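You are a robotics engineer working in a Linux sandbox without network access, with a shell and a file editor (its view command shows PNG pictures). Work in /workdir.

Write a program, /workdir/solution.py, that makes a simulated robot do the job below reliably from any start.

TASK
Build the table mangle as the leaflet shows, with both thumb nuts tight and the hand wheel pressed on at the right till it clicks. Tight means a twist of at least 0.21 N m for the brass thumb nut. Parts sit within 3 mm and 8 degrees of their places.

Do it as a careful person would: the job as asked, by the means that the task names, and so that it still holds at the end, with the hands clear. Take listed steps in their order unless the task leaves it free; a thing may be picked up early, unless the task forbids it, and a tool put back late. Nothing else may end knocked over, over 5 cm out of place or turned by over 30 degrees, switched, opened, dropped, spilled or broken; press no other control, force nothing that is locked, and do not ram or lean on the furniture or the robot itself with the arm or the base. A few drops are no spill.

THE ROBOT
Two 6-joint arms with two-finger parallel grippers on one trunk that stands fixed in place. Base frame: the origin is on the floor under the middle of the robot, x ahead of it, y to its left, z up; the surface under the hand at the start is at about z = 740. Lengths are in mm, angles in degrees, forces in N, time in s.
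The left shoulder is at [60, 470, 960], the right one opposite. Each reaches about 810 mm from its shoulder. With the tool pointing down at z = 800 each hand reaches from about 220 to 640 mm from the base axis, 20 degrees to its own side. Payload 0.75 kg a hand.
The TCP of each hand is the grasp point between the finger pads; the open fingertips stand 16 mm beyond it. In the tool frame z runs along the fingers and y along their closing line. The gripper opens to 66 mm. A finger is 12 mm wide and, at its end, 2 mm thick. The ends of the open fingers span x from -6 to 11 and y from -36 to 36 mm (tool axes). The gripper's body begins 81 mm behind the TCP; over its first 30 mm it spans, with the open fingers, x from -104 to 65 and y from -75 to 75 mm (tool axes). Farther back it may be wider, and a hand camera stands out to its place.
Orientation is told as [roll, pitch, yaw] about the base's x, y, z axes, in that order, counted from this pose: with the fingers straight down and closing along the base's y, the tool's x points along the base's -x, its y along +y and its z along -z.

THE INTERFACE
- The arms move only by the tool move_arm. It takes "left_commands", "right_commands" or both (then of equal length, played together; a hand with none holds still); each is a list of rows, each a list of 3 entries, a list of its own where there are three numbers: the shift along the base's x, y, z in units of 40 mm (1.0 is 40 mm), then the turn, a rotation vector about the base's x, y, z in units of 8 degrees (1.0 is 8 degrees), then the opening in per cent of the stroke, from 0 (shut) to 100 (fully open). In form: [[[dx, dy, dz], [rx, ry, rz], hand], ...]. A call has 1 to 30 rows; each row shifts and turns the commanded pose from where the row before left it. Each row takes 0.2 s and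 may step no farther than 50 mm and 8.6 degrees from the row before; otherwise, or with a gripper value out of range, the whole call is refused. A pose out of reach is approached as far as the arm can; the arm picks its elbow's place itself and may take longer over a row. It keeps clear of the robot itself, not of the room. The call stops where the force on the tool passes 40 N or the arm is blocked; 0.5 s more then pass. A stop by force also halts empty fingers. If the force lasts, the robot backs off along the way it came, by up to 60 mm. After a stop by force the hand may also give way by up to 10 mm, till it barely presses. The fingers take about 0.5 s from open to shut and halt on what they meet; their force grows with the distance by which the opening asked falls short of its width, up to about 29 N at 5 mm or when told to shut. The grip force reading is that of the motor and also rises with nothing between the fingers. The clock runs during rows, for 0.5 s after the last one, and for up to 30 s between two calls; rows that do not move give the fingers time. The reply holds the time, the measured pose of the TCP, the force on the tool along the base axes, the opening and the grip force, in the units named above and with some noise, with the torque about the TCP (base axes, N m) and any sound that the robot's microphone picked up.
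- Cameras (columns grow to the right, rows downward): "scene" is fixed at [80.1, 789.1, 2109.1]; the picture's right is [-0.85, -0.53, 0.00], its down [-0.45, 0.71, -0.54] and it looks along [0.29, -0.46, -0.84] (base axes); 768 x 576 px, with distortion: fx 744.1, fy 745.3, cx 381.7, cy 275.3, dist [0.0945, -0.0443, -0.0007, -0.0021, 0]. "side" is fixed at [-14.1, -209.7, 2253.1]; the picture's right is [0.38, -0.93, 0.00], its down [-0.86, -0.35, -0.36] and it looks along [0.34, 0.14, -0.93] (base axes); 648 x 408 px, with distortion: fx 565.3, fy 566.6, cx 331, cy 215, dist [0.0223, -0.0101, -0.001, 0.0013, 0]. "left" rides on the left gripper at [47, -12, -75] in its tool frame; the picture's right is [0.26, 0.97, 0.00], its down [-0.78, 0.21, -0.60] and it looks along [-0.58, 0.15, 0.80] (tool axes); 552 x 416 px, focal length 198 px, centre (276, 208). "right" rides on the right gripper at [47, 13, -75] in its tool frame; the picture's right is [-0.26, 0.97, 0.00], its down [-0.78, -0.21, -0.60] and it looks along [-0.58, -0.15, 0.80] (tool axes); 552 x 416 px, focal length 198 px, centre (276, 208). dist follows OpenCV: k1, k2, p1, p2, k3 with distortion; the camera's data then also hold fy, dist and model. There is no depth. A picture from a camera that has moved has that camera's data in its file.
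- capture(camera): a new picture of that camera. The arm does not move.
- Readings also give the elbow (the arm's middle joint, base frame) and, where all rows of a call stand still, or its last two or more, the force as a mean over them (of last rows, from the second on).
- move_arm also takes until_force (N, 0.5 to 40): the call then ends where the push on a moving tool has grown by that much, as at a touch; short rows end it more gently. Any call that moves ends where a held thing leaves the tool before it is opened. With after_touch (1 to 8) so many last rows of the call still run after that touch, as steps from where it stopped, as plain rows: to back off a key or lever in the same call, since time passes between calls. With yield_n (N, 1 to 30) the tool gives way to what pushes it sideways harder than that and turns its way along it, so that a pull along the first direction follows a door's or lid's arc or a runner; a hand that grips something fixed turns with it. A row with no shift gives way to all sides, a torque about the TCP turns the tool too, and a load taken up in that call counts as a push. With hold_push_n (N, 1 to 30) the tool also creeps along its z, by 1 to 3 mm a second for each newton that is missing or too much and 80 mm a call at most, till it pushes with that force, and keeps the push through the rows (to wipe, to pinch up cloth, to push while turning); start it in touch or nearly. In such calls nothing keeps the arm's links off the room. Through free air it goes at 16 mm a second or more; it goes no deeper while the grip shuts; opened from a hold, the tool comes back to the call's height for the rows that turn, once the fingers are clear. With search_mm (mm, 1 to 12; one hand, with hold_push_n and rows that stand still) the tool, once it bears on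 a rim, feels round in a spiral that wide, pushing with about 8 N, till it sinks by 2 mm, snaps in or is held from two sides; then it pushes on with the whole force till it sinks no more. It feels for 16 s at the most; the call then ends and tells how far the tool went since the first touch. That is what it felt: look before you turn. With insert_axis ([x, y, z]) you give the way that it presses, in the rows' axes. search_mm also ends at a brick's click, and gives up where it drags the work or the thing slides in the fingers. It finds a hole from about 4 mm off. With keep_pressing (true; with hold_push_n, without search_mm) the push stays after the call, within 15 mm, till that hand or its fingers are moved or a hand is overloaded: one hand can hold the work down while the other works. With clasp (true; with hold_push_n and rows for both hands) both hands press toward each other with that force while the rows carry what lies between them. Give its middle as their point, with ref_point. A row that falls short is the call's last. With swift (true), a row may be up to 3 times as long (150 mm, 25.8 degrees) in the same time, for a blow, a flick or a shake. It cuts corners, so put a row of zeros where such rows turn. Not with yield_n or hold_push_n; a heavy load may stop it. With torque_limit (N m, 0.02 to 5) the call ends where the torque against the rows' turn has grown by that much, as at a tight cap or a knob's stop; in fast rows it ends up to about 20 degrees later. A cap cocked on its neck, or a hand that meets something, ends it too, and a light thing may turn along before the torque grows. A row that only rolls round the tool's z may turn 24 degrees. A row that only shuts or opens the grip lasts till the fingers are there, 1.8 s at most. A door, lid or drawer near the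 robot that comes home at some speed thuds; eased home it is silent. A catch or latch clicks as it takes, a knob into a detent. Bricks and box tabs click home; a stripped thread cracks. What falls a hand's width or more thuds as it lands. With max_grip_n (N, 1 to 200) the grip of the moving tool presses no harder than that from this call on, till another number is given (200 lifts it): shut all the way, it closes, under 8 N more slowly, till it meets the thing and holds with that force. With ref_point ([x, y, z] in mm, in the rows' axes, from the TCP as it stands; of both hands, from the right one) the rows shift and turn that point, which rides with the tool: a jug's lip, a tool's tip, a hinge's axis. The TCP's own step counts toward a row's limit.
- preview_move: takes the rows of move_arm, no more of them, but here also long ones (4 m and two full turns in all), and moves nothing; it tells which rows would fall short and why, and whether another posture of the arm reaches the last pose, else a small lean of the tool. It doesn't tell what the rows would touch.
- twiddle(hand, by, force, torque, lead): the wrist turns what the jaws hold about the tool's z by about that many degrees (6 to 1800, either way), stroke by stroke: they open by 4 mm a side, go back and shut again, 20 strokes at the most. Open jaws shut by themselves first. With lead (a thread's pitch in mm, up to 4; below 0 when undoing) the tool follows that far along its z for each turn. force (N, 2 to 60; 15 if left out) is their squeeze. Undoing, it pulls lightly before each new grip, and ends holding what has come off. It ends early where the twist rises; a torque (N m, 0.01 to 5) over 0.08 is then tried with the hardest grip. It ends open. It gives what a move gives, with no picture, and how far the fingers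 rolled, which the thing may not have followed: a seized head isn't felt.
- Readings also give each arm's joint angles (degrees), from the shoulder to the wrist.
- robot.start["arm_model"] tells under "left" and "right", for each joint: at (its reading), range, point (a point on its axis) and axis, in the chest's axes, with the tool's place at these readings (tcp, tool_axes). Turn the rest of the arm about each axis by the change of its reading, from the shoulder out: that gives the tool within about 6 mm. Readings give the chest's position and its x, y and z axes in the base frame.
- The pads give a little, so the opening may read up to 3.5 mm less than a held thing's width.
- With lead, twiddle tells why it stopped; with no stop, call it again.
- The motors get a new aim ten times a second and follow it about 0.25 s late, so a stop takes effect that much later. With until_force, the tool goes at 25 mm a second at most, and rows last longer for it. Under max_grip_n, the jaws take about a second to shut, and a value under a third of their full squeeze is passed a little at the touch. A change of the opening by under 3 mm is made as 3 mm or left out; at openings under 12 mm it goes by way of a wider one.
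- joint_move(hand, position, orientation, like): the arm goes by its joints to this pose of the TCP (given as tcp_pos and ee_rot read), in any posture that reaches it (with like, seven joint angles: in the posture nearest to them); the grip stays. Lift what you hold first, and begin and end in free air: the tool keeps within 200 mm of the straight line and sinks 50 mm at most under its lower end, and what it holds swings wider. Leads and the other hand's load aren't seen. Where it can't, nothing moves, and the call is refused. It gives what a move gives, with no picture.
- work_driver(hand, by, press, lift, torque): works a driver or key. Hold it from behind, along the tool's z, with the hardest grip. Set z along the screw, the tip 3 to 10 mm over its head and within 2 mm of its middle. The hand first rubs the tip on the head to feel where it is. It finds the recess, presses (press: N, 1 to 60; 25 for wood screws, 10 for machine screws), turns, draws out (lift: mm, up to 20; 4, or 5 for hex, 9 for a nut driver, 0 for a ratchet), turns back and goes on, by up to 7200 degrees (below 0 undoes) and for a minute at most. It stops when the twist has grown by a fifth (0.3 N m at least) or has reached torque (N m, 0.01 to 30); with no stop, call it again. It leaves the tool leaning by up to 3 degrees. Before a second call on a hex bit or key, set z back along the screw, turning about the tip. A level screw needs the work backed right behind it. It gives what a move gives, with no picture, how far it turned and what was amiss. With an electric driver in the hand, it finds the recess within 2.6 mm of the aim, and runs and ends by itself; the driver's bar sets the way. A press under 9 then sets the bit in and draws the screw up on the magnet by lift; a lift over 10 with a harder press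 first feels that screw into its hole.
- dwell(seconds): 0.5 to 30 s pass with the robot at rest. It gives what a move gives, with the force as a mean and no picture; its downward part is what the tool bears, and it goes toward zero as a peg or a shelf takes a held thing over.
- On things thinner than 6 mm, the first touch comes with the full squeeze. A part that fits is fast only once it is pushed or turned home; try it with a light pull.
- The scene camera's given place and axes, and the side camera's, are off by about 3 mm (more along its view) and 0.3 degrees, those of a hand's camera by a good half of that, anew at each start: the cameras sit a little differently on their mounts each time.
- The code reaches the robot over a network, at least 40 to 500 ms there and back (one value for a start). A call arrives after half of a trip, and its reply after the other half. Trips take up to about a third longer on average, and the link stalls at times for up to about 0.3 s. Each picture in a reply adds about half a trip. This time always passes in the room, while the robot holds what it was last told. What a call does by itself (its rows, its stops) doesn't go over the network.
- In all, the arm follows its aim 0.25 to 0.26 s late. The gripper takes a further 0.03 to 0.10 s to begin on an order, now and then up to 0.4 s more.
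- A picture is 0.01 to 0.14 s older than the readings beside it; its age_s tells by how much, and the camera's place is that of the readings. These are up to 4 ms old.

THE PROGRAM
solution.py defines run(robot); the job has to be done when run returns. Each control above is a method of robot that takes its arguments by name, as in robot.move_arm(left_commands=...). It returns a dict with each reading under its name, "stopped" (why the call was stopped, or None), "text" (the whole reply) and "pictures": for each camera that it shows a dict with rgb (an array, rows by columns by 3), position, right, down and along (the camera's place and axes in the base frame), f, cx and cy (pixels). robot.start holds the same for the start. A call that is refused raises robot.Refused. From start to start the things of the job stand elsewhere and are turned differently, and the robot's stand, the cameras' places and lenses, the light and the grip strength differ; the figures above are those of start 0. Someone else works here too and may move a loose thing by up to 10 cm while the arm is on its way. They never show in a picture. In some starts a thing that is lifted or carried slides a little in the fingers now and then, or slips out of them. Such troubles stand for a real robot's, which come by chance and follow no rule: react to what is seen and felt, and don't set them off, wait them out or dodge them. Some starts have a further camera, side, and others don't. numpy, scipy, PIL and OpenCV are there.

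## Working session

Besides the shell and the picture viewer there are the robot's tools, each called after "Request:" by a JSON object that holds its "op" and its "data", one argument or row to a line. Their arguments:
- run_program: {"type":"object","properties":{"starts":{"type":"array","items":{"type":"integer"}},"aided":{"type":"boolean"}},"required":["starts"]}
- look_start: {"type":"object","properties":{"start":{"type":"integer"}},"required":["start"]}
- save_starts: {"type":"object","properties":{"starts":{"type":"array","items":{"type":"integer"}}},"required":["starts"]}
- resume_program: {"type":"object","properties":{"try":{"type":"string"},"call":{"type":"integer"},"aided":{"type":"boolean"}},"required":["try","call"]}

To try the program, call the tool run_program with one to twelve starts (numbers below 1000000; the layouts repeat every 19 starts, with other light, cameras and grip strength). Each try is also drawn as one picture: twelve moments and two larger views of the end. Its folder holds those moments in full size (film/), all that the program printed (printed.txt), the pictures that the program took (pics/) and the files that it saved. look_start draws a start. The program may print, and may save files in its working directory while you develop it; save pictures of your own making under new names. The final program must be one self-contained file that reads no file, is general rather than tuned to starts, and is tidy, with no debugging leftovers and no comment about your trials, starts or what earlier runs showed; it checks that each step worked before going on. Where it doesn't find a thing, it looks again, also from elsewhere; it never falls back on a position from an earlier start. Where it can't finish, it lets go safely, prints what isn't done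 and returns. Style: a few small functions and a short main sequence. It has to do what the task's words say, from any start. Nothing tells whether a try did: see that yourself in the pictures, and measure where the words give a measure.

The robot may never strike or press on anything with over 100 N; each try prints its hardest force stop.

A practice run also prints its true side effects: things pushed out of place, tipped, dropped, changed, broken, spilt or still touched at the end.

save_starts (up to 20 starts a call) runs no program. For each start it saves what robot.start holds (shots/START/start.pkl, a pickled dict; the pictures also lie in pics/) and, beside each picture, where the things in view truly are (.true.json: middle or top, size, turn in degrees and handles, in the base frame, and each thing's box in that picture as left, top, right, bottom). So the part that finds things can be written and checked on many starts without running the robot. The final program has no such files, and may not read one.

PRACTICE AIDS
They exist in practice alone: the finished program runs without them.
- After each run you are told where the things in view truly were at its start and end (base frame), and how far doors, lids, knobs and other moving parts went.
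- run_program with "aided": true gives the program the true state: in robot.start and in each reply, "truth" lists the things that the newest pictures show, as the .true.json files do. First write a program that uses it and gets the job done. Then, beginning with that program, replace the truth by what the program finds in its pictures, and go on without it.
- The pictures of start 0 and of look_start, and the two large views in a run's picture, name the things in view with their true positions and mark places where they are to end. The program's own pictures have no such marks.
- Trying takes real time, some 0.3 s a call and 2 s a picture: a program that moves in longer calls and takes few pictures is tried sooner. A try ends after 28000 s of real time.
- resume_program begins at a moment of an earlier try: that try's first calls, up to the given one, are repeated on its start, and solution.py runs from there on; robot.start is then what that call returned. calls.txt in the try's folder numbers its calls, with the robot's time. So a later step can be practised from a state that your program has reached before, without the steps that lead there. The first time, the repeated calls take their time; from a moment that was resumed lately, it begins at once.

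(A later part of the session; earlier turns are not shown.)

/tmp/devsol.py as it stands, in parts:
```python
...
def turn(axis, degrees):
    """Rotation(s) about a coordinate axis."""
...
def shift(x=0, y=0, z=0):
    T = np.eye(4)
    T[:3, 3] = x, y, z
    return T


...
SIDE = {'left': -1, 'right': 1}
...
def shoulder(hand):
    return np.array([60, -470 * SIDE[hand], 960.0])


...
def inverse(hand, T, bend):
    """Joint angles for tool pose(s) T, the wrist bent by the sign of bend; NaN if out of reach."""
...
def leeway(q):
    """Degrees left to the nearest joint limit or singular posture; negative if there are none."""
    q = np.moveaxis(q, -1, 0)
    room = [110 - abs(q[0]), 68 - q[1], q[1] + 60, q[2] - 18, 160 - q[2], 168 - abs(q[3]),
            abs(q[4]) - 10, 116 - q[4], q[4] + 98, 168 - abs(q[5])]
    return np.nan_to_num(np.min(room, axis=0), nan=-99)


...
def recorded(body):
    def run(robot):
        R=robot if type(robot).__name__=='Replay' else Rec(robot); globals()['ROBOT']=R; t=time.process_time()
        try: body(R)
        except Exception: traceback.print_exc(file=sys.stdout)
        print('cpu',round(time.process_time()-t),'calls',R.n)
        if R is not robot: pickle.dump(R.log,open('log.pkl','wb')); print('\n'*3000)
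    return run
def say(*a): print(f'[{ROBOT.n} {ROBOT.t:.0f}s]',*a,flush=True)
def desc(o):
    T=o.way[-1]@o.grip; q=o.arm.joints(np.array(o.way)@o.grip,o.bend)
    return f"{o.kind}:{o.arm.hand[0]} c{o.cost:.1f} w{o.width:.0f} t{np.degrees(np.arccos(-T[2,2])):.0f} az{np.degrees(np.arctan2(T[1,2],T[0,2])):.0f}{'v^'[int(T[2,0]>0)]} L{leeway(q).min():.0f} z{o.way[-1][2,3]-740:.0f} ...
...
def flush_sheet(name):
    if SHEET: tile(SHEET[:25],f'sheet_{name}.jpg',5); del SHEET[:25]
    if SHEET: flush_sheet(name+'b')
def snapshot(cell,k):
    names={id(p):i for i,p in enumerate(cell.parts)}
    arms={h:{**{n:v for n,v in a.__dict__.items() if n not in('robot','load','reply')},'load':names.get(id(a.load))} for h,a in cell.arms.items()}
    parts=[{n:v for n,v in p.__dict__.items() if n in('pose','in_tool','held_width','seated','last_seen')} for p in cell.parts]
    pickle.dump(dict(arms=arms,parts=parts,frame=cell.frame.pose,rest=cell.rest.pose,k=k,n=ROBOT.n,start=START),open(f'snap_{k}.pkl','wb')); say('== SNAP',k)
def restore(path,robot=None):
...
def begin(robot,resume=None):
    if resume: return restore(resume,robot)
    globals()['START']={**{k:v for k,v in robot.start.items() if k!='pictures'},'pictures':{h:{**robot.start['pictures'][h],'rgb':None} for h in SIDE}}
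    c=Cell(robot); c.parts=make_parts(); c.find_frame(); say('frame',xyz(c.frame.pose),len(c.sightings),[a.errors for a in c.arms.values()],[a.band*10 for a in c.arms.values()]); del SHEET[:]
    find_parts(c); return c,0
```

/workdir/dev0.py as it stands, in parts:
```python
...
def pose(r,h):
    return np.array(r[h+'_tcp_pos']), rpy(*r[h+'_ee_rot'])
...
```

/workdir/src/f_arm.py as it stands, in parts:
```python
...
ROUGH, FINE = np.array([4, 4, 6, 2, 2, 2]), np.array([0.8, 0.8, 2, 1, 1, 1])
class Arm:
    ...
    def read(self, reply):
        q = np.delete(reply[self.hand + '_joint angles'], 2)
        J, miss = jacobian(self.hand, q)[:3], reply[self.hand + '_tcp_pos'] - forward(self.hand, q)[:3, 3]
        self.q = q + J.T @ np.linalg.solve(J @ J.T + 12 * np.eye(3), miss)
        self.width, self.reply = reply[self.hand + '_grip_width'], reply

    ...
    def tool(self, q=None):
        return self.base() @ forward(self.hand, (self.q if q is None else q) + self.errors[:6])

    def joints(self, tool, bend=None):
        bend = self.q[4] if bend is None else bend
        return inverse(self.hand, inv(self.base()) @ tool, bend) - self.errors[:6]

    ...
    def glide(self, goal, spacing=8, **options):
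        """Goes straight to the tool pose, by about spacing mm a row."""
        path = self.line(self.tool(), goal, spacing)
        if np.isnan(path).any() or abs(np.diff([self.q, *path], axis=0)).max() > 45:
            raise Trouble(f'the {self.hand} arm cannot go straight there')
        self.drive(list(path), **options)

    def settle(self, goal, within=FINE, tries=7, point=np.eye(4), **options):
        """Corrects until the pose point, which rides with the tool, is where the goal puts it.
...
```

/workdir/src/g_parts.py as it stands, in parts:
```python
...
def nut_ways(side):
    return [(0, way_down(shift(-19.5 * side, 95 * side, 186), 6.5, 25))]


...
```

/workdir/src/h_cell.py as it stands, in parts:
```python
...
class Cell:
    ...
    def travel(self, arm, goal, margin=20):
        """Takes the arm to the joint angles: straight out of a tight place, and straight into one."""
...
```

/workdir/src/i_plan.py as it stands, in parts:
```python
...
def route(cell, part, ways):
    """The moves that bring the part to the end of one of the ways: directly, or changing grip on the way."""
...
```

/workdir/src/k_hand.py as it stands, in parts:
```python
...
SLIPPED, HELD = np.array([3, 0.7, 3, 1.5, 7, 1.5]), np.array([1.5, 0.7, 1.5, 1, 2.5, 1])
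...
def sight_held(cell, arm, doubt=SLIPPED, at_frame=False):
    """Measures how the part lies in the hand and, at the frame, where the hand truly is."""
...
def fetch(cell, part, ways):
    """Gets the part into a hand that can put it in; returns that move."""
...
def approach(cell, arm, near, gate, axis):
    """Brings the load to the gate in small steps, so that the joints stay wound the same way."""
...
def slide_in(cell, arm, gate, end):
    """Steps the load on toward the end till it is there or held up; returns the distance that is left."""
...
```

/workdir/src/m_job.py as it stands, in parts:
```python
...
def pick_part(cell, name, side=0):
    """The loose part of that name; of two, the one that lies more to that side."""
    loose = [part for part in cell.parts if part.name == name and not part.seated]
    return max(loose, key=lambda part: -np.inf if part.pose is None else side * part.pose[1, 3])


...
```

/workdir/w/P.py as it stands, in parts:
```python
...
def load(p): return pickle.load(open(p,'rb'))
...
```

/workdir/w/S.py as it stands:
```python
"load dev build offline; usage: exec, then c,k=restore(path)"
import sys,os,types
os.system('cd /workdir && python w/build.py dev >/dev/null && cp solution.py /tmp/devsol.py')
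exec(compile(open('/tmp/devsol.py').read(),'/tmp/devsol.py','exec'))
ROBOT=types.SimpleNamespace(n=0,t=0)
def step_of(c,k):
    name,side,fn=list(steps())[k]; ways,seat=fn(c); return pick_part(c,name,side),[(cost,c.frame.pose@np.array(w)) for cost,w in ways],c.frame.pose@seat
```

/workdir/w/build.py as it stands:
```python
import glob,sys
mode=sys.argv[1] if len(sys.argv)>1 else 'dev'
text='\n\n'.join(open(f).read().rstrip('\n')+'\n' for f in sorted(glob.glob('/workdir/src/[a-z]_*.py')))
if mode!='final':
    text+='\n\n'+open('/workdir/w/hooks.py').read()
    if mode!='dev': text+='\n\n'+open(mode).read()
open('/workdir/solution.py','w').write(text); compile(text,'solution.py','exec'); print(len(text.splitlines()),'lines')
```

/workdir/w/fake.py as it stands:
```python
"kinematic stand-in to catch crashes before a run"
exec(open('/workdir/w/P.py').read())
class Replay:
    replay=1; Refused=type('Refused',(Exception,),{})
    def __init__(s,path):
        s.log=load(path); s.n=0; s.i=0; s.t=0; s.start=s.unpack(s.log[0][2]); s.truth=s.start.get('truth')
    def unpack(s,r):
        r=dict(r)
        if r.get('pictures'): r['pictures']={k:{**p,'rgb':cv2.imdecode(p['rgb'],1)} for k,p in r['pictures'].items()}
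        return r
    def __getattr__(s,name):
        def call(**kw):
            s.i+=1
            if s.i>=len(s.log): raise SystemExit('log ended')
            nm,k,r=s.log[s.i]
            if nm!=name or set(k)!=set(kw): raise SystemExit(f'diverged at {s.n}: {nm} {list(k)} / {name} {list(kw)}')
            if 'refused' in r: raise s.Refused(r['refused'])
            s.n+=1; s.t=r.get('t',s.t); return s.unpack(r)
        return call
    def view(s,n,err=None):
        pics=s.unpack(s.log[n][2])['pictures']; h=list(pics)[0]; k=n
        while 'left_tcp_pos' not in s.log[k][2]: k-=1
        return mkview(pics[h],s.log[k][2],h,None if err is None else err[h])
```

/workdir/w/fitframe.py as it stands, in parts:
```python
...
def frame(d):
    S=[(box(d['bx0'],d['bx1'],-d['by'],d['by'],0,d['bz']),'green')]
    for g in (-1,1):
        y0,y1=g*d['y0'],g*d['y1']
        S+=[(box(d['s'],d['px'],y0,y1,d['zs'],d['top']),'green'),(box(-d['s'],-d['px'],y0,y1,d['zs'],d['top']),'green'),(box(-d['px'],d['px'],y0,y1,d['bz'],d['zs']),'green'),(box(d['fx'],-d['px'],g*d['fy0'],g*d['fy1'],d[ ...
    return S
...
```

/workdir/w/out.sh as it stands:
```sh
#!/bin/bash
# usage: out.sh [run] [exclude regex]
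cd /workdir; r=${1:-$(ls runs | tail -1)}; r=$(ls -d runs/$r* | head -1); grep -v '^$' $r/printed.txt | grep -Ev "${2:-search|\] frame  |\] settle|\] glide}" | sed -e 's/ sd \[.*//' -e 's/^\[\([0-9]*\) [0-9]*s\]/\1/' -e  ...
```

Request:
{"op": "resume_program", "data": {
  "try": "026_start20",
  "call": 928
}}

```text
start 20: the program ran to its end; ended at 1066 s after 130 calls; force stops 0; side effects: none; picture: runs/028_start20/film.png
truly, at the start (base frame, mm): drip pan middle [412.0, -161.0, 752.0], turned -107.0 degrees; wooden bearing middle [413.0, 309.0, 753.0], turned -79.0 degrees; pressure block middle [469.0, 88.0, 754.0], turned -125.0 degrees; rubber buffer middle [412.0, 21.0, 752.0], turned -70.0 degrees; wooden bearing middle [423.0, 239.0, 753.0], turned -70.0 degrees; pressure block middle [463.0, 170.0, 754.0], turned -108.0 degrees; rubber buffer middle [471.0, -40.0, 752.0], turned -72.0 degrees; grey roller middle [694.0, 465.0, 768.0], turned -152.0 degrees; cream roller middle [612.0, 438.0, 768.0], turned 28.0 degrees; top bar middle [491.0, 451.0, 753.0], turned -91.0 degrees; feed board middle [385.0, 477.0, 746.0], turned -81.0 degrees; brass thumb nut middle [562.0, -89.0, 748.0], turned -70.0 degrees; brass thumb nut middle [502.0, -142.0, 748.0], turned -125.0 degrees; hand wheel middle [596.0, -208.0, 757.0], turned -103.0 degrees
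truly, at the end (base frame, mm): drip pan middle [591.0, 147.0, 764.0], turned -90.0 degrees; wooden bearing middle [590.0, 245.0, 803.0], turned -90.0 degrees; pressure block middle [590.0, 55.0, 876.0], turned -90.0 degrees; rubber buffer middle [591.0, 245.0, 893.0], turned 19.0 degrees; wooden bearing middle [590.0, 55.0, 803.0], turned -90.0 degrees; pressure block middle [590.0, 246.0, 876.0], turned 90.0 degrees; rubber buffer middle [590.0, 54.0, 893.0], turned -45.0 degrees; grey roller middle [591.0, 136.0, 810.0], turned 0.0 degrees; cream roller middle [589.0, 149.0, 849.0], turned 0.0 degrees; top bar middle [589.0, 151.0, 920.0], turned -90.0 degrees; feed board middle [385.0, 477.0, 746.0], turned -81.0 degrees; brass thumb nut middle [562.0, -89.0, 748.0], turned -70.0 degrees; brass thumb nut middle [502.0, -142.0, 748.0], turned -125.0 degrees; hand wheel middle [596.0, -208.0, 757.0], turned -103.0 degrees; roller rest middle [650.0, 458.0, 748.0], turned -62.0 degrees
```

```bash
cd /workdir; w/out.sh 028 'search|\] settle|\] glide' 170; ls runs/028_start20
```

```text
928 == SNAP 7
928 ===== buffer -1
928 take:l c1.2 w22 t42 az-28^ L12 z-1
935 loose buffer left 0.86 95 [-1.2 -0.1 1.3 -0.1 -0.1 0.1]
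937 loose buffer left 0.75 83 [-0. 0.2 0.4 -0. -0. 0.2]
939 width 20.4 21.6 8.0 [-0.6 0.4 0.4 0.4 0. -0.1]
941 held buffer left 0.80 70 [-0.6 0.3 1.5 0.5 -0. 0.6]
941 put:l c1.4 w22 t42 az-1^ L17 z141
946 held buffer left 0.79 70 [ 0.2 -0.1 -0.6 0.4 -0.6 0.5]
946 frame left 0.70 152 [-0.1 0. -0.5 -0.1 0. 0.1]
948 held buffer left 0.78 69 [-0.1 0.4 0.7 0.1 0.3 0.2]
948 frame left 0.76 200 [ 0. 0.2 -0.2 0.1 0.1 0. ]
952 approach [-1.2 1.1 -2.6 0.6 0.3 0.2]
956 approach [ 0.6 -1. 2.9 -0.5 -0.3 0.1]
957 slide 11.2 12.4 [-0.7 0.4 11.2 0. 0.3 0.1] [-3.5 2.3 -1.8]
958 slide 10.3 9.9 [-0.2 -0.6 10.3 -0. 0.1 -0.1] [-1.4 -0.5 -1. ]
959 slide 8.9 7.4 [ 0.2 -0.7 8.9 0. -0.1 -0.2] [-0.8 -0.3 -0.5]
960 slide 6.6 4.9 [ 0.3 -0.7 6.6 0. -0.1 -0.2] [-0.7 -0.1 -1.4]
961 slide 3.9 2.4 [ 0.4 -0.7 3.9 0.1 -0.1 -0.2] [-0.5 -0.1 -1.3]
962 slide 1.4 -0.1 [ 0.3 -0.9 1.4 -0. -0.2 -0.3] [-0.1 -1.1 -1.3]
963 slide -0.9 -2.6 [ 0.3 -0.9 -0.9 -0. -0.2 -0.3] [-0.4 -0.3 -1.1]
964 held buffer left 0.80 66 [ 0.8 -1.1 -2.1 0.3 2.4 -0.2]
964 frame left 0.67 199 [-0.2 0.4 -0.1 0.1 -0.1 -0. ]
964 misfit [0.6 1.8]
968 frame left 0.69 264 [ 0.3 0.5 0.1 0. -0. 0.1]
968 seat buffer left 0.84 78 [ 0.1 -0.7 0.4 -0.2 -0.5 0.4]
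968 seated True
968 == SNAP 8
968 ===== buffer 1
968 take:l c1.0 w22 t30 az-88^ L22 z-1
976 loose buffer left 0.87 96 [-0.9 0.2 0.9 -0.1 -0.1 1.8]
979 loose buffer left 0.83 85 [-0.2 -0.1 0.3 -0.1 0.1 -0.1]
984 width 19.6 21.6 7.5 [-2.2 0.1 -1.2 -0.1 0.4 0.2]
986 held buffer left 0.78 58 [-0.8 0.2 1.1 0.1 1. 0.2]
986 put:l c1.1 w22 t29 az-0^ L18 z141
993 held buffer left 0.71 53 [ 0.2 -0.3 -0.6 -0. -0.6 0. ]
993 frame left 0.76 259 [-0. 0.1 -0.3 0. -0.1 0.1]
995 held buffer left 0.72 54 [ 0.3 0.2 -0.2 -0. 0.8 -0. ]
995 frame left 0.80 273 [ 0.1 -0.3 -0.1 -0. 0. 0. ]
999 approach [ 1. -0.7 2. 0.2 -0.3 -0.4]
1003 approach [ 1. -0.1 0.7 0.1 -0.1 -0.1]
1004 slide 10.7 10.2 [ 0. -0.9 10.7 -0.2 0. -0.1] [-0.6 0. -0.9]
1005 slide 8.6 7.7 [ 1. 0.3 8.6 -0. -0.4 0.1] [-0.1 -0.6 -1.6]
1006 slide 3.9 5.2 [-1. -0.1 3.9 -0. 0.3 0.1] [-2.5 1.5 -1.4]
1007 slide 3.1 2.7 [ 1.3 0.5 3.1 0.1 -0.2 0.2] [-0.2 0.8 0.1]
1008 slide 0.4 0.2 [ 0.5 -0.4 0.4 -0.2 0. -0.2] [-0.4 0.2 -0.8]
1009 held buffer left 0.75 58 [ 0. -0.3 -0.7 0.1 -0.4 -0.3]
1009 frame left 0.65 222 [ 0.1 0.3 0.1 -0. -0.1 -0.1]
1009 misfit [0.5 1.2]
1013 frame left 0.74 348 [-0.4 0.1 -0.1 0. 0.1 0.1]
1013 seat buffer left 0.74 75 [0.4 0.1 1.5 0.3 0.1 0.8]
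1013 seated True
1013 == SNAP 9
1013 ===== top bar 0
1013 take:l c0.7 w14 t24 az-91^ L31 z-1
1020 loose top bar left 0.59 127 [-0.1 -1.4 2.1 0.1 0.2 -0.2]
1022 loose top bar left 0.73 151 [ 0.1 -0.4 -0.2 0. 0. -0.1]
1024 width 15.7 14.0 33.5 [ 0.5 -0.7 0.4 -0.2 0. 0.2]
1026 held top bar left 0.65 120 [ 0. -0.1 1.3 -0.9 -0.9 -0.2]
1026 put:l c1.5 w14 t25 az-78^ L16 z169
1032 held top bar left 0.70 105 [-0.9 -0.6 1.5 -2. 0.1 -1.1]
1032 frame left 0.00 0 [0. 0. 0. 0. 0. 0.]
1036 held top bar left 0.70 103 [ 0.5 -0.3 -0.6 -0.2 0.1 -0.1]
1036 frame left 0.00 0 [0. 0. 0. 0. 0. 0.]
1040 approach [ 1.3 -0.4 0.8 -0.1 -0.3 -0.1]
1044 approach [ 0.4 -0.3 -2.2 -0. -0.1 0. ]
1045 slide 22.5 22.3 [ 0.4 -0.6 22.5 -0.1 -0.2 -0.1] [0.3 1.1 0.1]
1046 slide 21.8 19.8 [ 0.3 -0.9 21.8 -0.1 -0.2 -0.1] [0. 1.1 3.5]
1047 slide 16.5 17.3 [-0.8 -1.9 16.5 -0.2 -0. -0.1] [ 1.1 -0.9 -0.9]
1048 slide 8.9 9.3 [-0.2 -2.2 8.9 -0.2 -0.2 -0.1] [-1.3 -1.5 0.5]
1049 slide 6.6 6.4 [-0.3 -2. 6.6 -0.2 -0.2 -0.1] [-2.6 0. -1.1]
1050 slide 6.6 3.9 [-0.3 -2. 6.6 -0.2 -0.2 -0.1] [ 0.2 -1.5 -1.3]
1051 slide 1.3 1.4 [-0.1 -1.4 1.3 -0.1 -0.2 0.2] [-1.2 0. 3.7]
1052 slide 1.3 -1.1 [-0.2 -1.4 1.3 -0.2 -0.2 0.1] [-2.5 0.7 1. ]
1053 slide 0.9 -3.6 [ 0.1 -1.6 0.9 -0.8 -0.1 0.2] [-1.3 2.3 8.6]
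1054 held top bar left 0.61 86 [ 1.2 -0.2 -0.2 -0.7 -1.8 0.3]
1054 frame left 0.71 80 [ 0.2 0.4 -0.5 -0. -0.1 0.1]
1054 misfit [2.7 3.3]
1058 frame left 0.78 147 [ 0.2 0.1 0.2 0.1 0. -0. ]
1058 seat top bar left 0.61 115 [-0.5 0.2 0.6 0.5 2.3 0. ]
1058 seated True
1058 == SNAP 10
cpu 14 calls 1058
calls.txt
film
film.png
log.pkl
pics
printed.txt
sheet_7.jpg
sheet_8.jpg
sheet_9.jpg
snap_10.pkl
snap_7.pkl
snap_8.pkl
snap_9.pkl
solution.py
```

View /workdir/runs/028_start20/film.png

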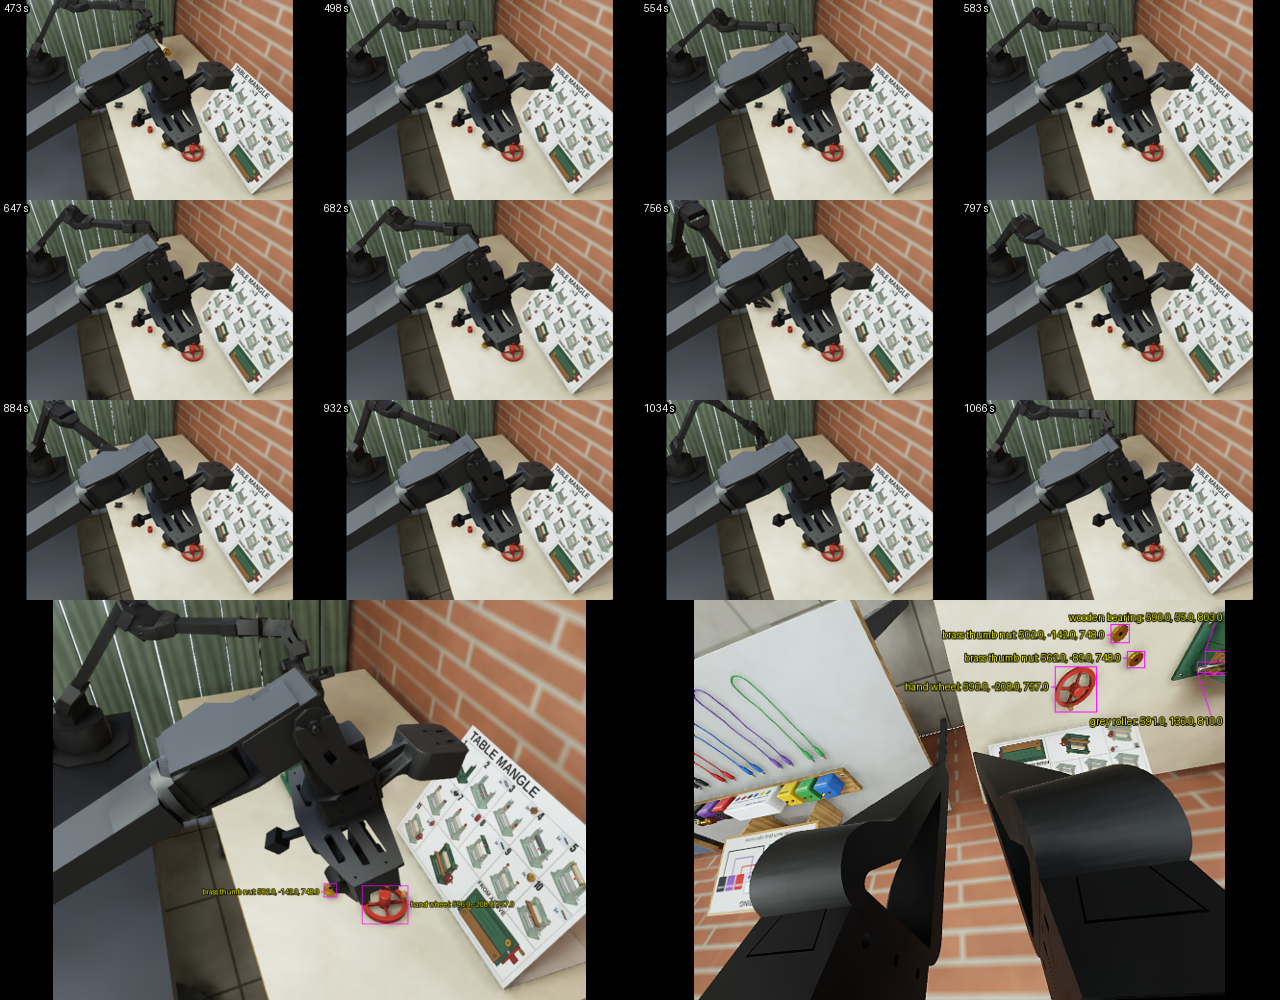

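View /workdir/runs/028_start20/sheet_9.jpg

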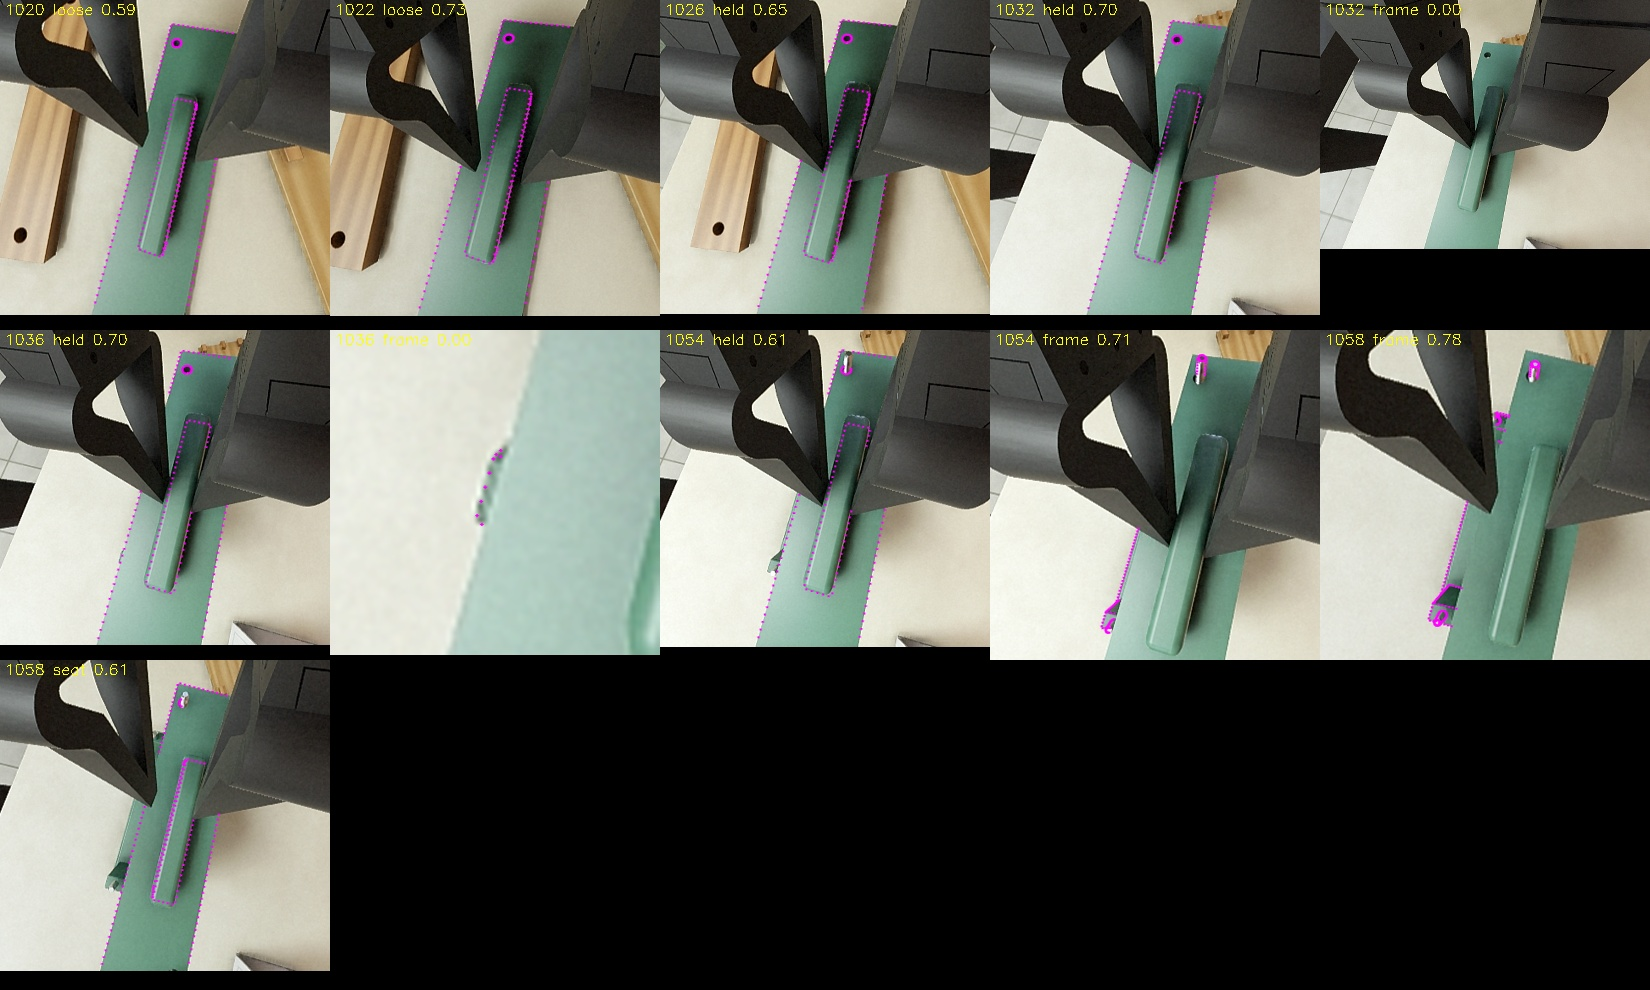

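```bash
cd /workdir
head -5 runs/028_start20/calls.txt; tail -3 runs/028_start20/calls.txt; cat w/P.py | head -60
```

```text
1 4.8 s move_arm
2 6.0 s move_arm
3 7.2 s move_arm
4 8.4 s move_arm
5 9.6 s move_arm
1056 1064.5 s move_arm
1057 1066.1 s move_arm
1058 1066.2 s capture
"dev helpers on top of the production modules"
import glob,pickle,json,time,sys,os,types
for f in sorted(glob.glob('/workdir/src/[a-z]_*.py')): exec(compile(open(f).read(),f,'exec'))
np.set_printoptions(precision=2,suppress=True,linewidth=200)
def load(p): return pickle.load(open(p,'rb'))
CAL2={'left':np.array([.44,.11,-.03,.39,-1.43,1.1,-.4,-.68,2.12,0,0,0]),'right':np.array([.13,.46,-.39,-1.88,1.25,3.38,-.1,.83,-2.99,-.1,.19,.16])}
def mkview(pic,r,h,err=None):
    arm=Arm(types.SimpleNamespace(start={**r,'pictures':{h:pic}}),h)
    if err is not None: arm.errors=err
    return View(arm,pic)
def old(k,run='005'):
    o=load(f'/workdir/runs/{run}_start2/{k}.pkl'); return mkview(o['pic'],o['r'],o['hand'],CAL2[o['hand']])
def draw(view,bodies,others=(),size=420,pad=14,roi=None,gamma=.75,text='',dots=True):
    U=[outline(view,b,[o for o in others if o is not b],0)[1] for b in bodies]; A=np.vstack(U)
    if roi is None and len(A)==0: roi=(0,0,552,416)
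    if roi is None:
        c=(A.min(0)+A.max(0))/2; w=(A.max(0)-A.min(0)).max()/2+pad; roi=(*np.maximum(c-w,0).astype(int),*(c+w).astype(int))
    x0,y0,x1,y1=roi; im=(255*(np.float32(view.rgb[y0:y1,x0:x1,::-1])/255)**gamma).astype(np.uint8); s=size/max(im.shape[:2])
    im=cv2.resize(im,None,fx=s,fy=s,interpolation=cv2.INTER_CUBIC)
    for u in A if dots else []: cv2.circle(im,tuple(int(v) for v in np.round(((u-[x0,y0]+.5)*s-.5)*16)),int(min(18,6+3*s)),(255,0,255),-1,cv2.LINE_AA,4)
    im=cv2.rotate(im,cv2.ROTATE_180); cv2.putText(im,text,(4,14),0,.5,(0,255,255),1); return im
def tile(ims,out='/workdir/w/c.png',cols=4):
    H=max(i.shape[0] for i in ims); W=max(i.shape[1] for i in ims)
    ims=[cv2.copyMakeBorder(i,0,H-i.shape[0],0,W-i.shape[1],0) for i in ims]
    while len(ims)%cols: ims.append(ims[0]*0)
    cv2.imwrite(out,np.vstack([np.hstack(ims[i:i+cols]) for i in range(0,len(ims),cols)]))
def xyz(T): return np.r_[T[:3,3],Rotation.from_matrix(T[:3,:3]).as_euler('xyz',degrees=True)]
SH={'drip pan':PAN,'wooden bearing':BEARING,'pressure block':BLOCK,'rubber buffer':BUFFER,'grey roller':GREY_ROLLER,'cream roller':CREAM_ROLLER,'top bar':BAR,'feed board':BOARD,'brass thumb nut':NUT,'hand wheel':WHEEL}
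def true_body(t):
    "lying parts only"
    S=SH[t['name']]; yaw=t['yaw']+90
    if 'roller' in t['name']: yaw=(t['yaw']+90)%180-90
    return Body(S,shift(*t['centre'])@turn(Z,yaw)@shift(*-S.middle))
```

```bash
cd /workdir; cat > /tmp/t.py <<'EOF'
exec(open('/workdir/w/S.py').read())
c,k=restore('/workdir/runs/028_start20/snap_10.pkl')
for k in (10,11,12,13):
    part,ways,seat=step_of(c,k); t=time.time()
    try: print(k,part.name,xyz(part.pose),' | '.join(desc(m) for m in route(c,part,ways)),round(time.time()-t))
    except Trouble as e: print(e)
    part.pose=seat; part.seated=True
for name,F in (('590,150',shift(590,150,740)),('590,100',shift(590,100,740)),('640,100',shift(640,100,740))):
  for s in (-1,1):
    for h in SIDE:
        out=[]
        for tilt in (0,5,10,15,20,30,45,60,75,90):
            P=F@shift(-19.5*s,95*s,186); d=P[:2,3]-shoulder(h)[:2]; az0=np.degrees(np.arctan2(d[1],d[0]))
            az=np.arange(-180,180,2.); ok=np.zeros(len(az),bool)
            T=P@turn(Z,az0+az)@turn(Y,180-tilt)@shift(-3,0,-5)
            for b in (1,-1): ok|=leeway(inverse(h,T,b))>0
            out.append(f'{tilt}:{ok.sum()*2}')
        print(name,s,h,round(norm(d)),' '.join(out))
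EOF
python /tmp/t.py
```

```text
10 thumb nut [ 501.9 -145.   738.4   -0.     0.   133.6] take:r c1.5 w26 t54 az4v L23 z-2 | put:r c2.4 w26 t54 az40v L5 z186 3
11 thumb nut [561.5 -91.7 739.8  -0.    0.  119.4] take:r c1.2 w26 t54 az9v L15 z-0 | lay:r c1.1 w26 t54 az90v L22 z-0 | lay:l c1.2 w26 t30 az-90^ L22 z-0 | put:l c0.7 w26 t30 az-60^ L41 z186 4
12 feed board [ 388.2  474.8  739.7    0.     0.  -171. ] take:l c1.3 w42 t0 az-72v L23 z-0 | pass:l c1.6 w42 t38 az9v L39 z254 >pass:r c1.2 w12 t92 az97^ L30 z254 | put:r c5.4 w12 t85 az48v L1 z72 38
13 hand wheel [ 596.1 -211.9  737.6   -0.1   -0.2  -13.3] take:r c0.5 w23 t36 az-13^ L18 z-2 | put:r c1.0 w23 t65 az62v L8 z70 0
590,150 -1 left 689 0:0 5:0 10:0 15:0 20:0 30:0 45:86 60:92 75:110 90:106
590,150 -1 right 760 0:0 5:0 10:0 15:0 20:0 30:0 45:0 60:42 75:48 90:58
590,150 1 left 558 0:338 5:334 10:270 15:234 20:218 30:206 45:194 60:190 75:186 90:178
590,150 1 right 879 0:0 5:0 10:0 15:0 20:0 30:0 45:0 60:0 75:0 90:0
590,100 -1 left 720 0:0 5:0 10:0 15:0 20:0 30:0 45:50 60:82 75:90 90:86
590,100 -1 right 726 0:0 5:0 10:0 15:0 20:0 30:0 45:38 60:78 75:86 90:82
590,100 1 left 580 0:176 5:182 10:182 15:182 20:178 30:178 45:178 60:168 75:170 90:166
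590,100 1 right 838 0:0 5:0 10:0 15:0 20:0 30:0 45:0 60:0 75:0 90:0
640,100 -1 left 759 0:0 5:0 10:0 15:0 20:0 30:0 45:0 60:46 75:48 90:58
640,100 -1 right 765 0:0 5:0 10:0 15:0 20:0 30:0 45:0 60:38 75:44 90:50
640,100 1 left 624 0:0 5:0 10:0 15:62 20:102 30:126 45:142 60:132 75:146 90:142
640,100 1 right 870 0:0 5:0 10:0 15:0 20:0 30:0 45:0 60:0 75:0 90:0
```

```bash
cd /workdir; cat > w/cur.py <<'EOF'
def job(robot):
    c,k=begin(robot,'/workdir/runs/028_start20/snap_10.pkl')
    part=pick_part(c,'thumb nut',-1); ways=[(k,c.frame.pose@np.array(w)) for k,w in nut_ways(-1)]
    try:
        move=fetch(c,part,ways); arm=move.arm; hover,gate,end=move.way; axis=np.array([0,0,-1.])
        near=shift(z=11)@gate
        c.travel(arm, arm.joints(hover @ move.grip, move.bend))
        sight_held(c, arm, at_frame=True)
        arm.settle(hover @ inv(part.in_tool), ROUGH, point=part.in_tool)
        arm.glide(near @ inv(part.in_tool))
        sight_held(c, arm, HELD, at_frame=True)
        approach(c,arm,near,gate,axis)
        slide_in(c,arm,gate,shift(z=-11)@end)
        sight_held(c, arm, HELD, at_frame=True)
        say('nut',xyz(inv(c.frame.pose)@arm.tool()@part.in_tool)); say(arm.reply['text'])
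        snapshot(c,'nut')
    finally: flush_sheet('n')
run=recorded(job)
EOF
python w/build.py w/cur.py
```

```text
1691 lines
```

Request:
{"op": "resume_program", "data": {
  "try": "028_start20",
  "call": 1058
}}

```text
start 20: the program ran to its end; ended at 1102 s after 31 calls; force stops 0; side effects: mangle nut1 is still touched; picture: runs/029_start20/film.png
truly, at the start (base frame, mm): drip pan middle [412.0, -161.0, 752.0], turned -107.0 degrees; wooden bearing middle [413.0, 309.0, 753.0], turned -79.0 degrees; pressure block middle [469.0, 88.0, 754.0], turned -125.0 degrees; rubber buffer middle [412.0, 21.0, 752.0], turned -70.0 degrees; wooden bearing middle [423.0, 239.0, 753.0], turned -70.0 degrees; pressure block middle [463.0, 170.0, 754.0], turned -108.0 degrees; rubber buffer middle [471.0, -40.0, 752.0], turned -72.0 degrees; grey roller middle [694.0, 465.0, 768.0], turned -152.0 degrees; cream roller middle [612.0, 438.0, 768.0], turned 28.0 degrees; top bar middle [491.0, 451.0, 753.0], turned -91.0 degrees; feed board middle [385.0, 477.0, 746.0], turned -81.0 degrees; brass thumb nut middle [562.0, -89.0, 748.0], turned -70.0 degrees; brass thumb nut middle [502.0, -142.0, 748.0], turned -125.0 degrees; hand wheel middle [596.0, -208.0, 757.0], turned -103.0 degrees
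truly, at the end (base frame, mm): drip pan middle [591.0, 147.0, 764.0], turned -90.0 degrees; wooden bearing middle [590.0, 245.0, 803.0], turned -90.0 degrees; pressure block middle [590.0, 55.0, 876.0], turned -90.0 degrees; rubber buffer middle [591.0, 245.0, 893.0], turned 19.0 degrees; wooden bearing middle [590.0, 55.0, 803.0], turned -90.0 degrees; pressure block middle [590.0, 246.0, 876.0], turned 90.0 degrees; rubber buffer middle [590.0, 54.0, 893.0], turned -45.0 degrees; grey roller middle [591.0, 136.0, 810.0], turned 0.0 degrees; cream roller middle [589.0, 149.0, 849.0], turned 0.0 degrees; top bar middle [589.0, 151.0, 920.0], turned -90.0 degrees; feed board middle [385.0, 477.0, 746.0], turned -81.0 degrees; brass thumb nut middle [562.0, -89.0, 748.0], turned -70.0 degrees; brass thumb nut middle [615.0, 57.0, 940.0], turned -98.0 degrees; hand wheel middle [596.0, -208.0, 757.0], turned -103.0 degrees; mangle leaflet middle [811.0, -235.0, 873.0], turned -92.0 degrees
```

```bash
cd /workdir; w/out.sh 029 'search|\] settle|\] glide' 170
```

```text
1058 take:r c1.5 w26 t54 az4v L23 z-2
1065 loose thumb nut right 0.73 79 [-2.4 -0.1 1.1 -0. 0.2 -2.6]
1068 loose thumb nut right 0.67 73 [-0.4 -0.1 0.1 -0. 0. 0.3]
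1070 width 26.9 26 32.9 [-0.6 -1.8 0. -0.4 0.1 -0.2]
1072 held thumb nut right 0.68 42 [-0.1 0.5 -0.3 -0.1 6. 0.2]
1072 put:r c1.8 w26 t60 az30v L11 z186
1078 held thumb nut right 0.63 39 [ 0.2 0.4 -0.3 -0.2 -0.4 0.5]
1078 frame right 0.37 17 [-0.2 -0.4 -0.5 0.1 -0. -0. ]
1080 held thumb nut right 0.66 69 [ 0.6 0. -0.4 0. -0.2 -0. ]
1080 frame right 0.45 21 [-0. -0.3 -0.2 0.1 -0. 0.1]
1084 approach [ 0.1 0.3 0.8 -0.2 -0.3 0.2]
1085 slide 17.4 15.8 [ 0.3 0.2 17.4 0.2 -0.1 -0.2] [-1.2 -1.5 -0.5]
1086 slide 17.2 13.3 [ 0.6 -0. 17.2 0. -0.3 -0.1] [-2. -3. 4.1]
1087 slide 16.6 10.8 [ 1.5 0.4 16.6 0.4 -0.8 -0. ] [-3.6 -2.6 5.1]
1088 slide 16.2 8.3 [ 2. 0.7 16.2 0.6 -1.1 0.2] [0.3 0.7 8.3]
1089 held thumb nut right 0.63 40 [-1.6 -0.7 2.9 -0. 1.5 0.2]
1089 frame right 0.49 19 [ 0.3 -0.2 -0.2 0. -0. -0. ]
1089 nut [ 24.6 -93.5 191.3 0.1 0.2 30.2]
1089 t: 1101.4
left_tcp_pos: [389.8, 470.1, 1201.6]
left_ee_rot: [0.1, -15.3, 0.0]
left_ft_force: [2.4, -0.8, 2.2]
left_wrist_torque: [-0.02, -0.06, -0.05]
left_grip_width: 21.6
left_grip_force: 0.0
left_joint angles: [0.1, -10.1, 0.0, 74.7, -0.2, 100.1, 0.0]
left_elbow: [66.2, 470.0, 1266.0]
right_tcp_pos: [606.0, 49.0, 951.4]
right_ee_rot: [4.2, -60.6, 26.2]
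right_ft_force: [3.2, 3.4, 8.1]
right_wrist_torque: [-0.05, 0.0, 0.0]
right_grip_width: 26.6
right_grip_force: 32.9
right_joint angles: [47.2, 57.6, 0.0, 36.4, -29.4, 29.6, 36.5]
right_elbow: [254.1, -261.0, 1069.9]
right joints allow a turn about the tool's z of: [140.0, -210.0]
chest position: [-0.1, 0.0, 960.0]
chest axes: [[1.0, 0.0, 0.0001], [0.0, 1.0, 0.0], [-0.0001, 0.0, 1.0]]
stops so far: 2
1089 == SNAP nut
cpu 8 calls 1089
```

View /workdir/runs/029_start20/sheet_n.jpg

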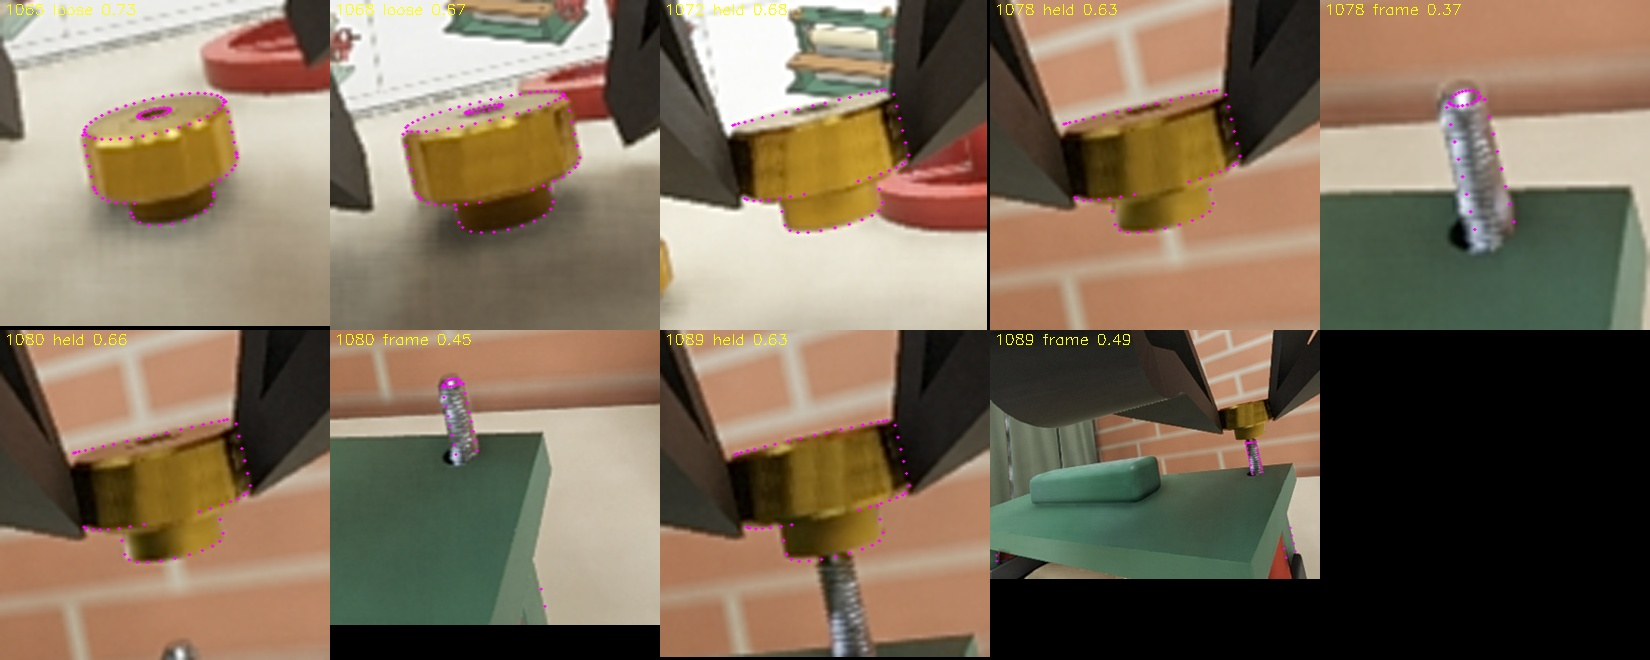

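```bash
cd /workdir; cat w/ds.py; cat w/refit.py | head -70; ls runs/029_start20/pics | tail -8; python - <<'EOF'
import json,glob
f=sorted(glob.glob('/workdir/shots/1/*.true.json')+glob.glob('/workdir/shots/1/pics/*.true.json'))
for t in json.load(open(f[0])) if isinstance(json.load(open(f[0])),list) else json.load(open(f[0]))['things']: print(t)
EOF
```

```text
exec(open('/workdir/w/fake.py').read())
RUNS=['013_start2','014_start24','014_start26','014_start20']
def dataset(names=None,runs=RUNS):
    for run in runs:
        R=Replay(f'/workdir/runs/{run}/log.pkl'); T=load(f'/workdir/runs/{run}/tour.pkl')
        bodies=[true_body(t) for t in T['truth']]; fr=Body(FRAME,T['frame']); tone={}
        for tag,n in T['tags']:
            if names and tag not in names and len(tone)==2: continue
            v=R.view(n,T['errors']); tone[v.hand]=v.balance(T['frame'],tone.get(v.hand))
            if names and tag not in names: continue
            c=[b for t,b in zip(T['truth'],bodies) if t['name']==tag]
            b=min(c,key=lambda b:norm(v.pixels(b.middle()[None])[0]-[276,150])+norm(b.middle()-v.eye())) if c else None
            yield types.SimpleNamespace(run=run,n=n,tag=tag,v=v,b=b,others=[fr]+[o for o in bodies if o is not b],T=T,bodies=bodies,frame=fr)
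exec(open('/workdir/w/dims.py').read())
D=list(dataset({'frame','wooden bearing','pressure block','rubber buffer','brass thumb nut','top bar','feed board'}))
def by(tag): return [d for d in D if d.tag==tag]
dd=np.array([.9,.9,.7,.3,.3,1.]); kw=dict(doubt=dd,first=(4,3,2),rounds=(2,2,1.5,1.5),sig=1)
for r in (.5,1,1.5):
    print('r',r)
    fitdims(lambda p:Shape(r,wood=[box(-p.a,p.a,-p.b,p.b,0,p.h),*mirrored(box(-p.A,p.A,p.b,p.B,0,p.h),Y),*mirrored(box(p.n,p.a,-p.b,p.b,p.h,p.H),X),*both_ways(box(p.n,p.A,p.b,p.B,p.h,p.H))]),dict(a=12,b=9.1,A=18,B=12.5,h=14.7,H=26.8,n=6),by('wooden bearing'),**kw)
    fitdims(lambda p:Shape(r,black=[box(-p.a,p.a,-p.b,p.b,0,p.H),*mirrored(box(-p.A,p.A,p.b,p.B,p.h,p.H),Y)],steel=[rod(p.r,p.H,25.5),rod(p.r,25.5,p.T,tip=2.6)]),dict(a=12,b=9.2,A=18,B=12.5,h=5.4,H=18.8,r=3.65,T=28.8),by('pressure block'),**kw)
    fitdims(lambda p:Shape(r,red=[rod(p.R,0,p.H)],hole=[rod(p.r,0,p.H)]),dict(R=10.8,H=24,r=4.3),by('rubber buffer'),**kw)
    fitdims(lambda p:Shape(r,brass=[rod(p.a,0,p.h),rod(p.R,p.h,p.H)],hole=[rod(p.r,0,p.H)]),dict(a=7.5,h=6.2,R=13.1,H=17,r=2.8),by('brass thumb nut'),**kw)
    fitdims(lambda p:Shape(r,green=[box(-p.a,p.a,-p.b,p.b,0,p.h),box(-p.c,p.c,-p.d,p.d,p.h,p.H)],hole=[rod(p.r,0,p.h,-p.x,p.y),rod(p.r,0,p.h,p.x,-p.y)]),dict(a=28,b=112,h=7.7,c=7,d=45,H=25.5,r=3.4,x=19.5,y=95),by('top bar'),**kw)
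    fitdims(lambda p:Shape(r,wood=[box(-p.a,p.a,-p.b,p.b,0,p.h)],hole=mirrored(rod(p.r,0,p.h,0,p.y),Y)),dict(a=20.8,b=110,h=11.5,r=4.35,y=95),by('feed board'),**kw)
F=by('frame')[::2]
for d in F: d.b=d.frame; d.others=d.bodies
for r in (0,1,1.5,2):
    print('r',r)
    fitdims(lambda p:Shape(r,green=[box(-p.x0,p.x1,-p.L,p.L,p.z0,p.z1),*mirrored(box(-p.o,p.o,p.y0,p.y1,p.z1,p.f),Y),*mirrored(box(-p.br,-p.o,p.y0,p.y1,p.z1,p.bz),Y),*both_ways(box(p.i,p.o,p.y0,p.y1,p.f,p.T))],steel=[*mirrored(rod(p.pr,p.bz,p.pz,-p.px,95,2.5),Y),rod(p.sr,p.T,p.sz,-p.sx,95),rod(p.sr,p.T,p.sz,p.sx,-95)]),
      dict(x0=69.5,x1=48.6,L=124.5,z0=2,z1=10,o=26,i=13,y0=87.6,y1=102.6,f=49,br=63.2,bz=66,T=166,pr=3.4,pz=83,px=52,sr=2.3,sz=190.3,sx=19.5),F,**kw)
1137_right.json
1137_right.png
1144_right.json
1144_right.png
1146_right.json
1146_right.png
1155_right.json
1155_right.png
{'name': 'drip pan', 'centre': [412.0, -161.0, 752.0], 'size': [168.0, 58.0, 24.0], 'yaw': -107.0, 'tilt': 0, 'foot_top_z': [740.0, 764.0], 'box': [0, 0, 83, 90]}
{'name': 'wooden bearing', 'centre': [413.0, 309.0, 753.0], 'size': [25.0, 36.0, 27.0], 'yaw': -79.0, 'tilt': 0, 'foot_top_z': [740.0, 767.0], 'box': [309, 131, 329, 156]}
{'name': 'pressure block', 'centre': [469.0, 88.0, 754.0], 'size': [25.0, 36.0, 29.0], 'yaw': -125.0, 'tilt': 0, 'foot_top_z': [740.0, 769.0], 'box': [178, 119, 204, 144]}
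{'name': 'rubber buffer', 'centre': [412.0, 21.0, 752.0], 'size': [22.0, 22.0, 24.0], 'yaw': -70.0, 'tilt': 0, 'foot_top_z': [740.0, 764.0], 'box': [137, 72, 161, 91]}
{'name': 'wooden bearing', 'centre': [423.0, 239.0, 753.0], 'size': [25.0, 36.0, 27.0], 'yaw': -70.0, 'tilt': 0, 'foot_top_z': [740.0, 767.0], 'box': [274, 123, 289, 148]}
{'name': 'pressure block', 'centre': [463.0, 170.0, 754.0], 'size': [25.0, 36.0, 29.0], 'yaw': -108.0, 'tilt': 0, 'foot_top_z': [740.0, 769.0], 'box': [227, 132, 249, 157]}
{'name': 'rubber buffer', 'centre': [471.0, -40.0, 752.0], 'size': [22.0, 22.0, 24.0], 'yaw': -72.0, 'tilt': 0, 'foot_top_z': [740.0, 764.0], 'box': [98, 98, 123, 116]}
{'name': 'grey roller', 'centre': [694.0, 465.0, 768.0], 'size': [40.0, 40.0, 252.0], 'yaw': -152.0, 'tilt': 90, 'foot_top_z': [747.0, 788.0], 'box': [278, 249, 344, 268]}
{'name': 'cream roller', 'centre': [612.0, 438.0, 768.0], 'size': [40.0, 40.0, 206.0], 'yaw': 28.0, 'tilt': 90, 'foot_top_z': [747.0, 788.0], 'box': [288, 228, 374, 248]}
{'name': 'top bar', 'centre': [491.0, 451.0, 753.0], 'size': [224.0, 56.0, 26.0], 'yaw': -91.0, 'tilt': 0, 'foot_top_z': [740.0, 766.0], 'box': [308, 168, 407, 208]}
{'name': 'feed board', 'centre': [385.0, 477.0, 746.0], 'size': [220.0, 42.0, 12.0], 'yaw': -81.0, 'tilt': 0, 'foot_top_z': [740.0, 752.0], 'box': [344, 135, 459, 175]}
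{'name': 'brass thumb nut', 'centre': [562.0, -89.0, 748.0], 'size': [28.0, 28.0, 17.0], 'yaw': -70.0, 'tilt': 0, 'foot_top_z': [740.0, 757.0], 'box': [77, 141, 97, 148]}
{'name': 'brass thumb nut', 'centre': [502.0, -142.0, 748.0], 'size': [28.0, 28.0, 17.0], 'yaw': -125.0, 'tilt': 0, 'foot_top_z': [740.0, 757.0], 'box': [28, 94, 55, 114]}
{'name': 'hand wheel', 'centre': [596.0, -208.0, 757.0], 'size': [92.0, 92.0, 34.0], 'yaw': -103.0, 'tilt': 0, 'foot_top_z': [740.0, 774.0], 'box': [0, 117, 52, 151]}
```

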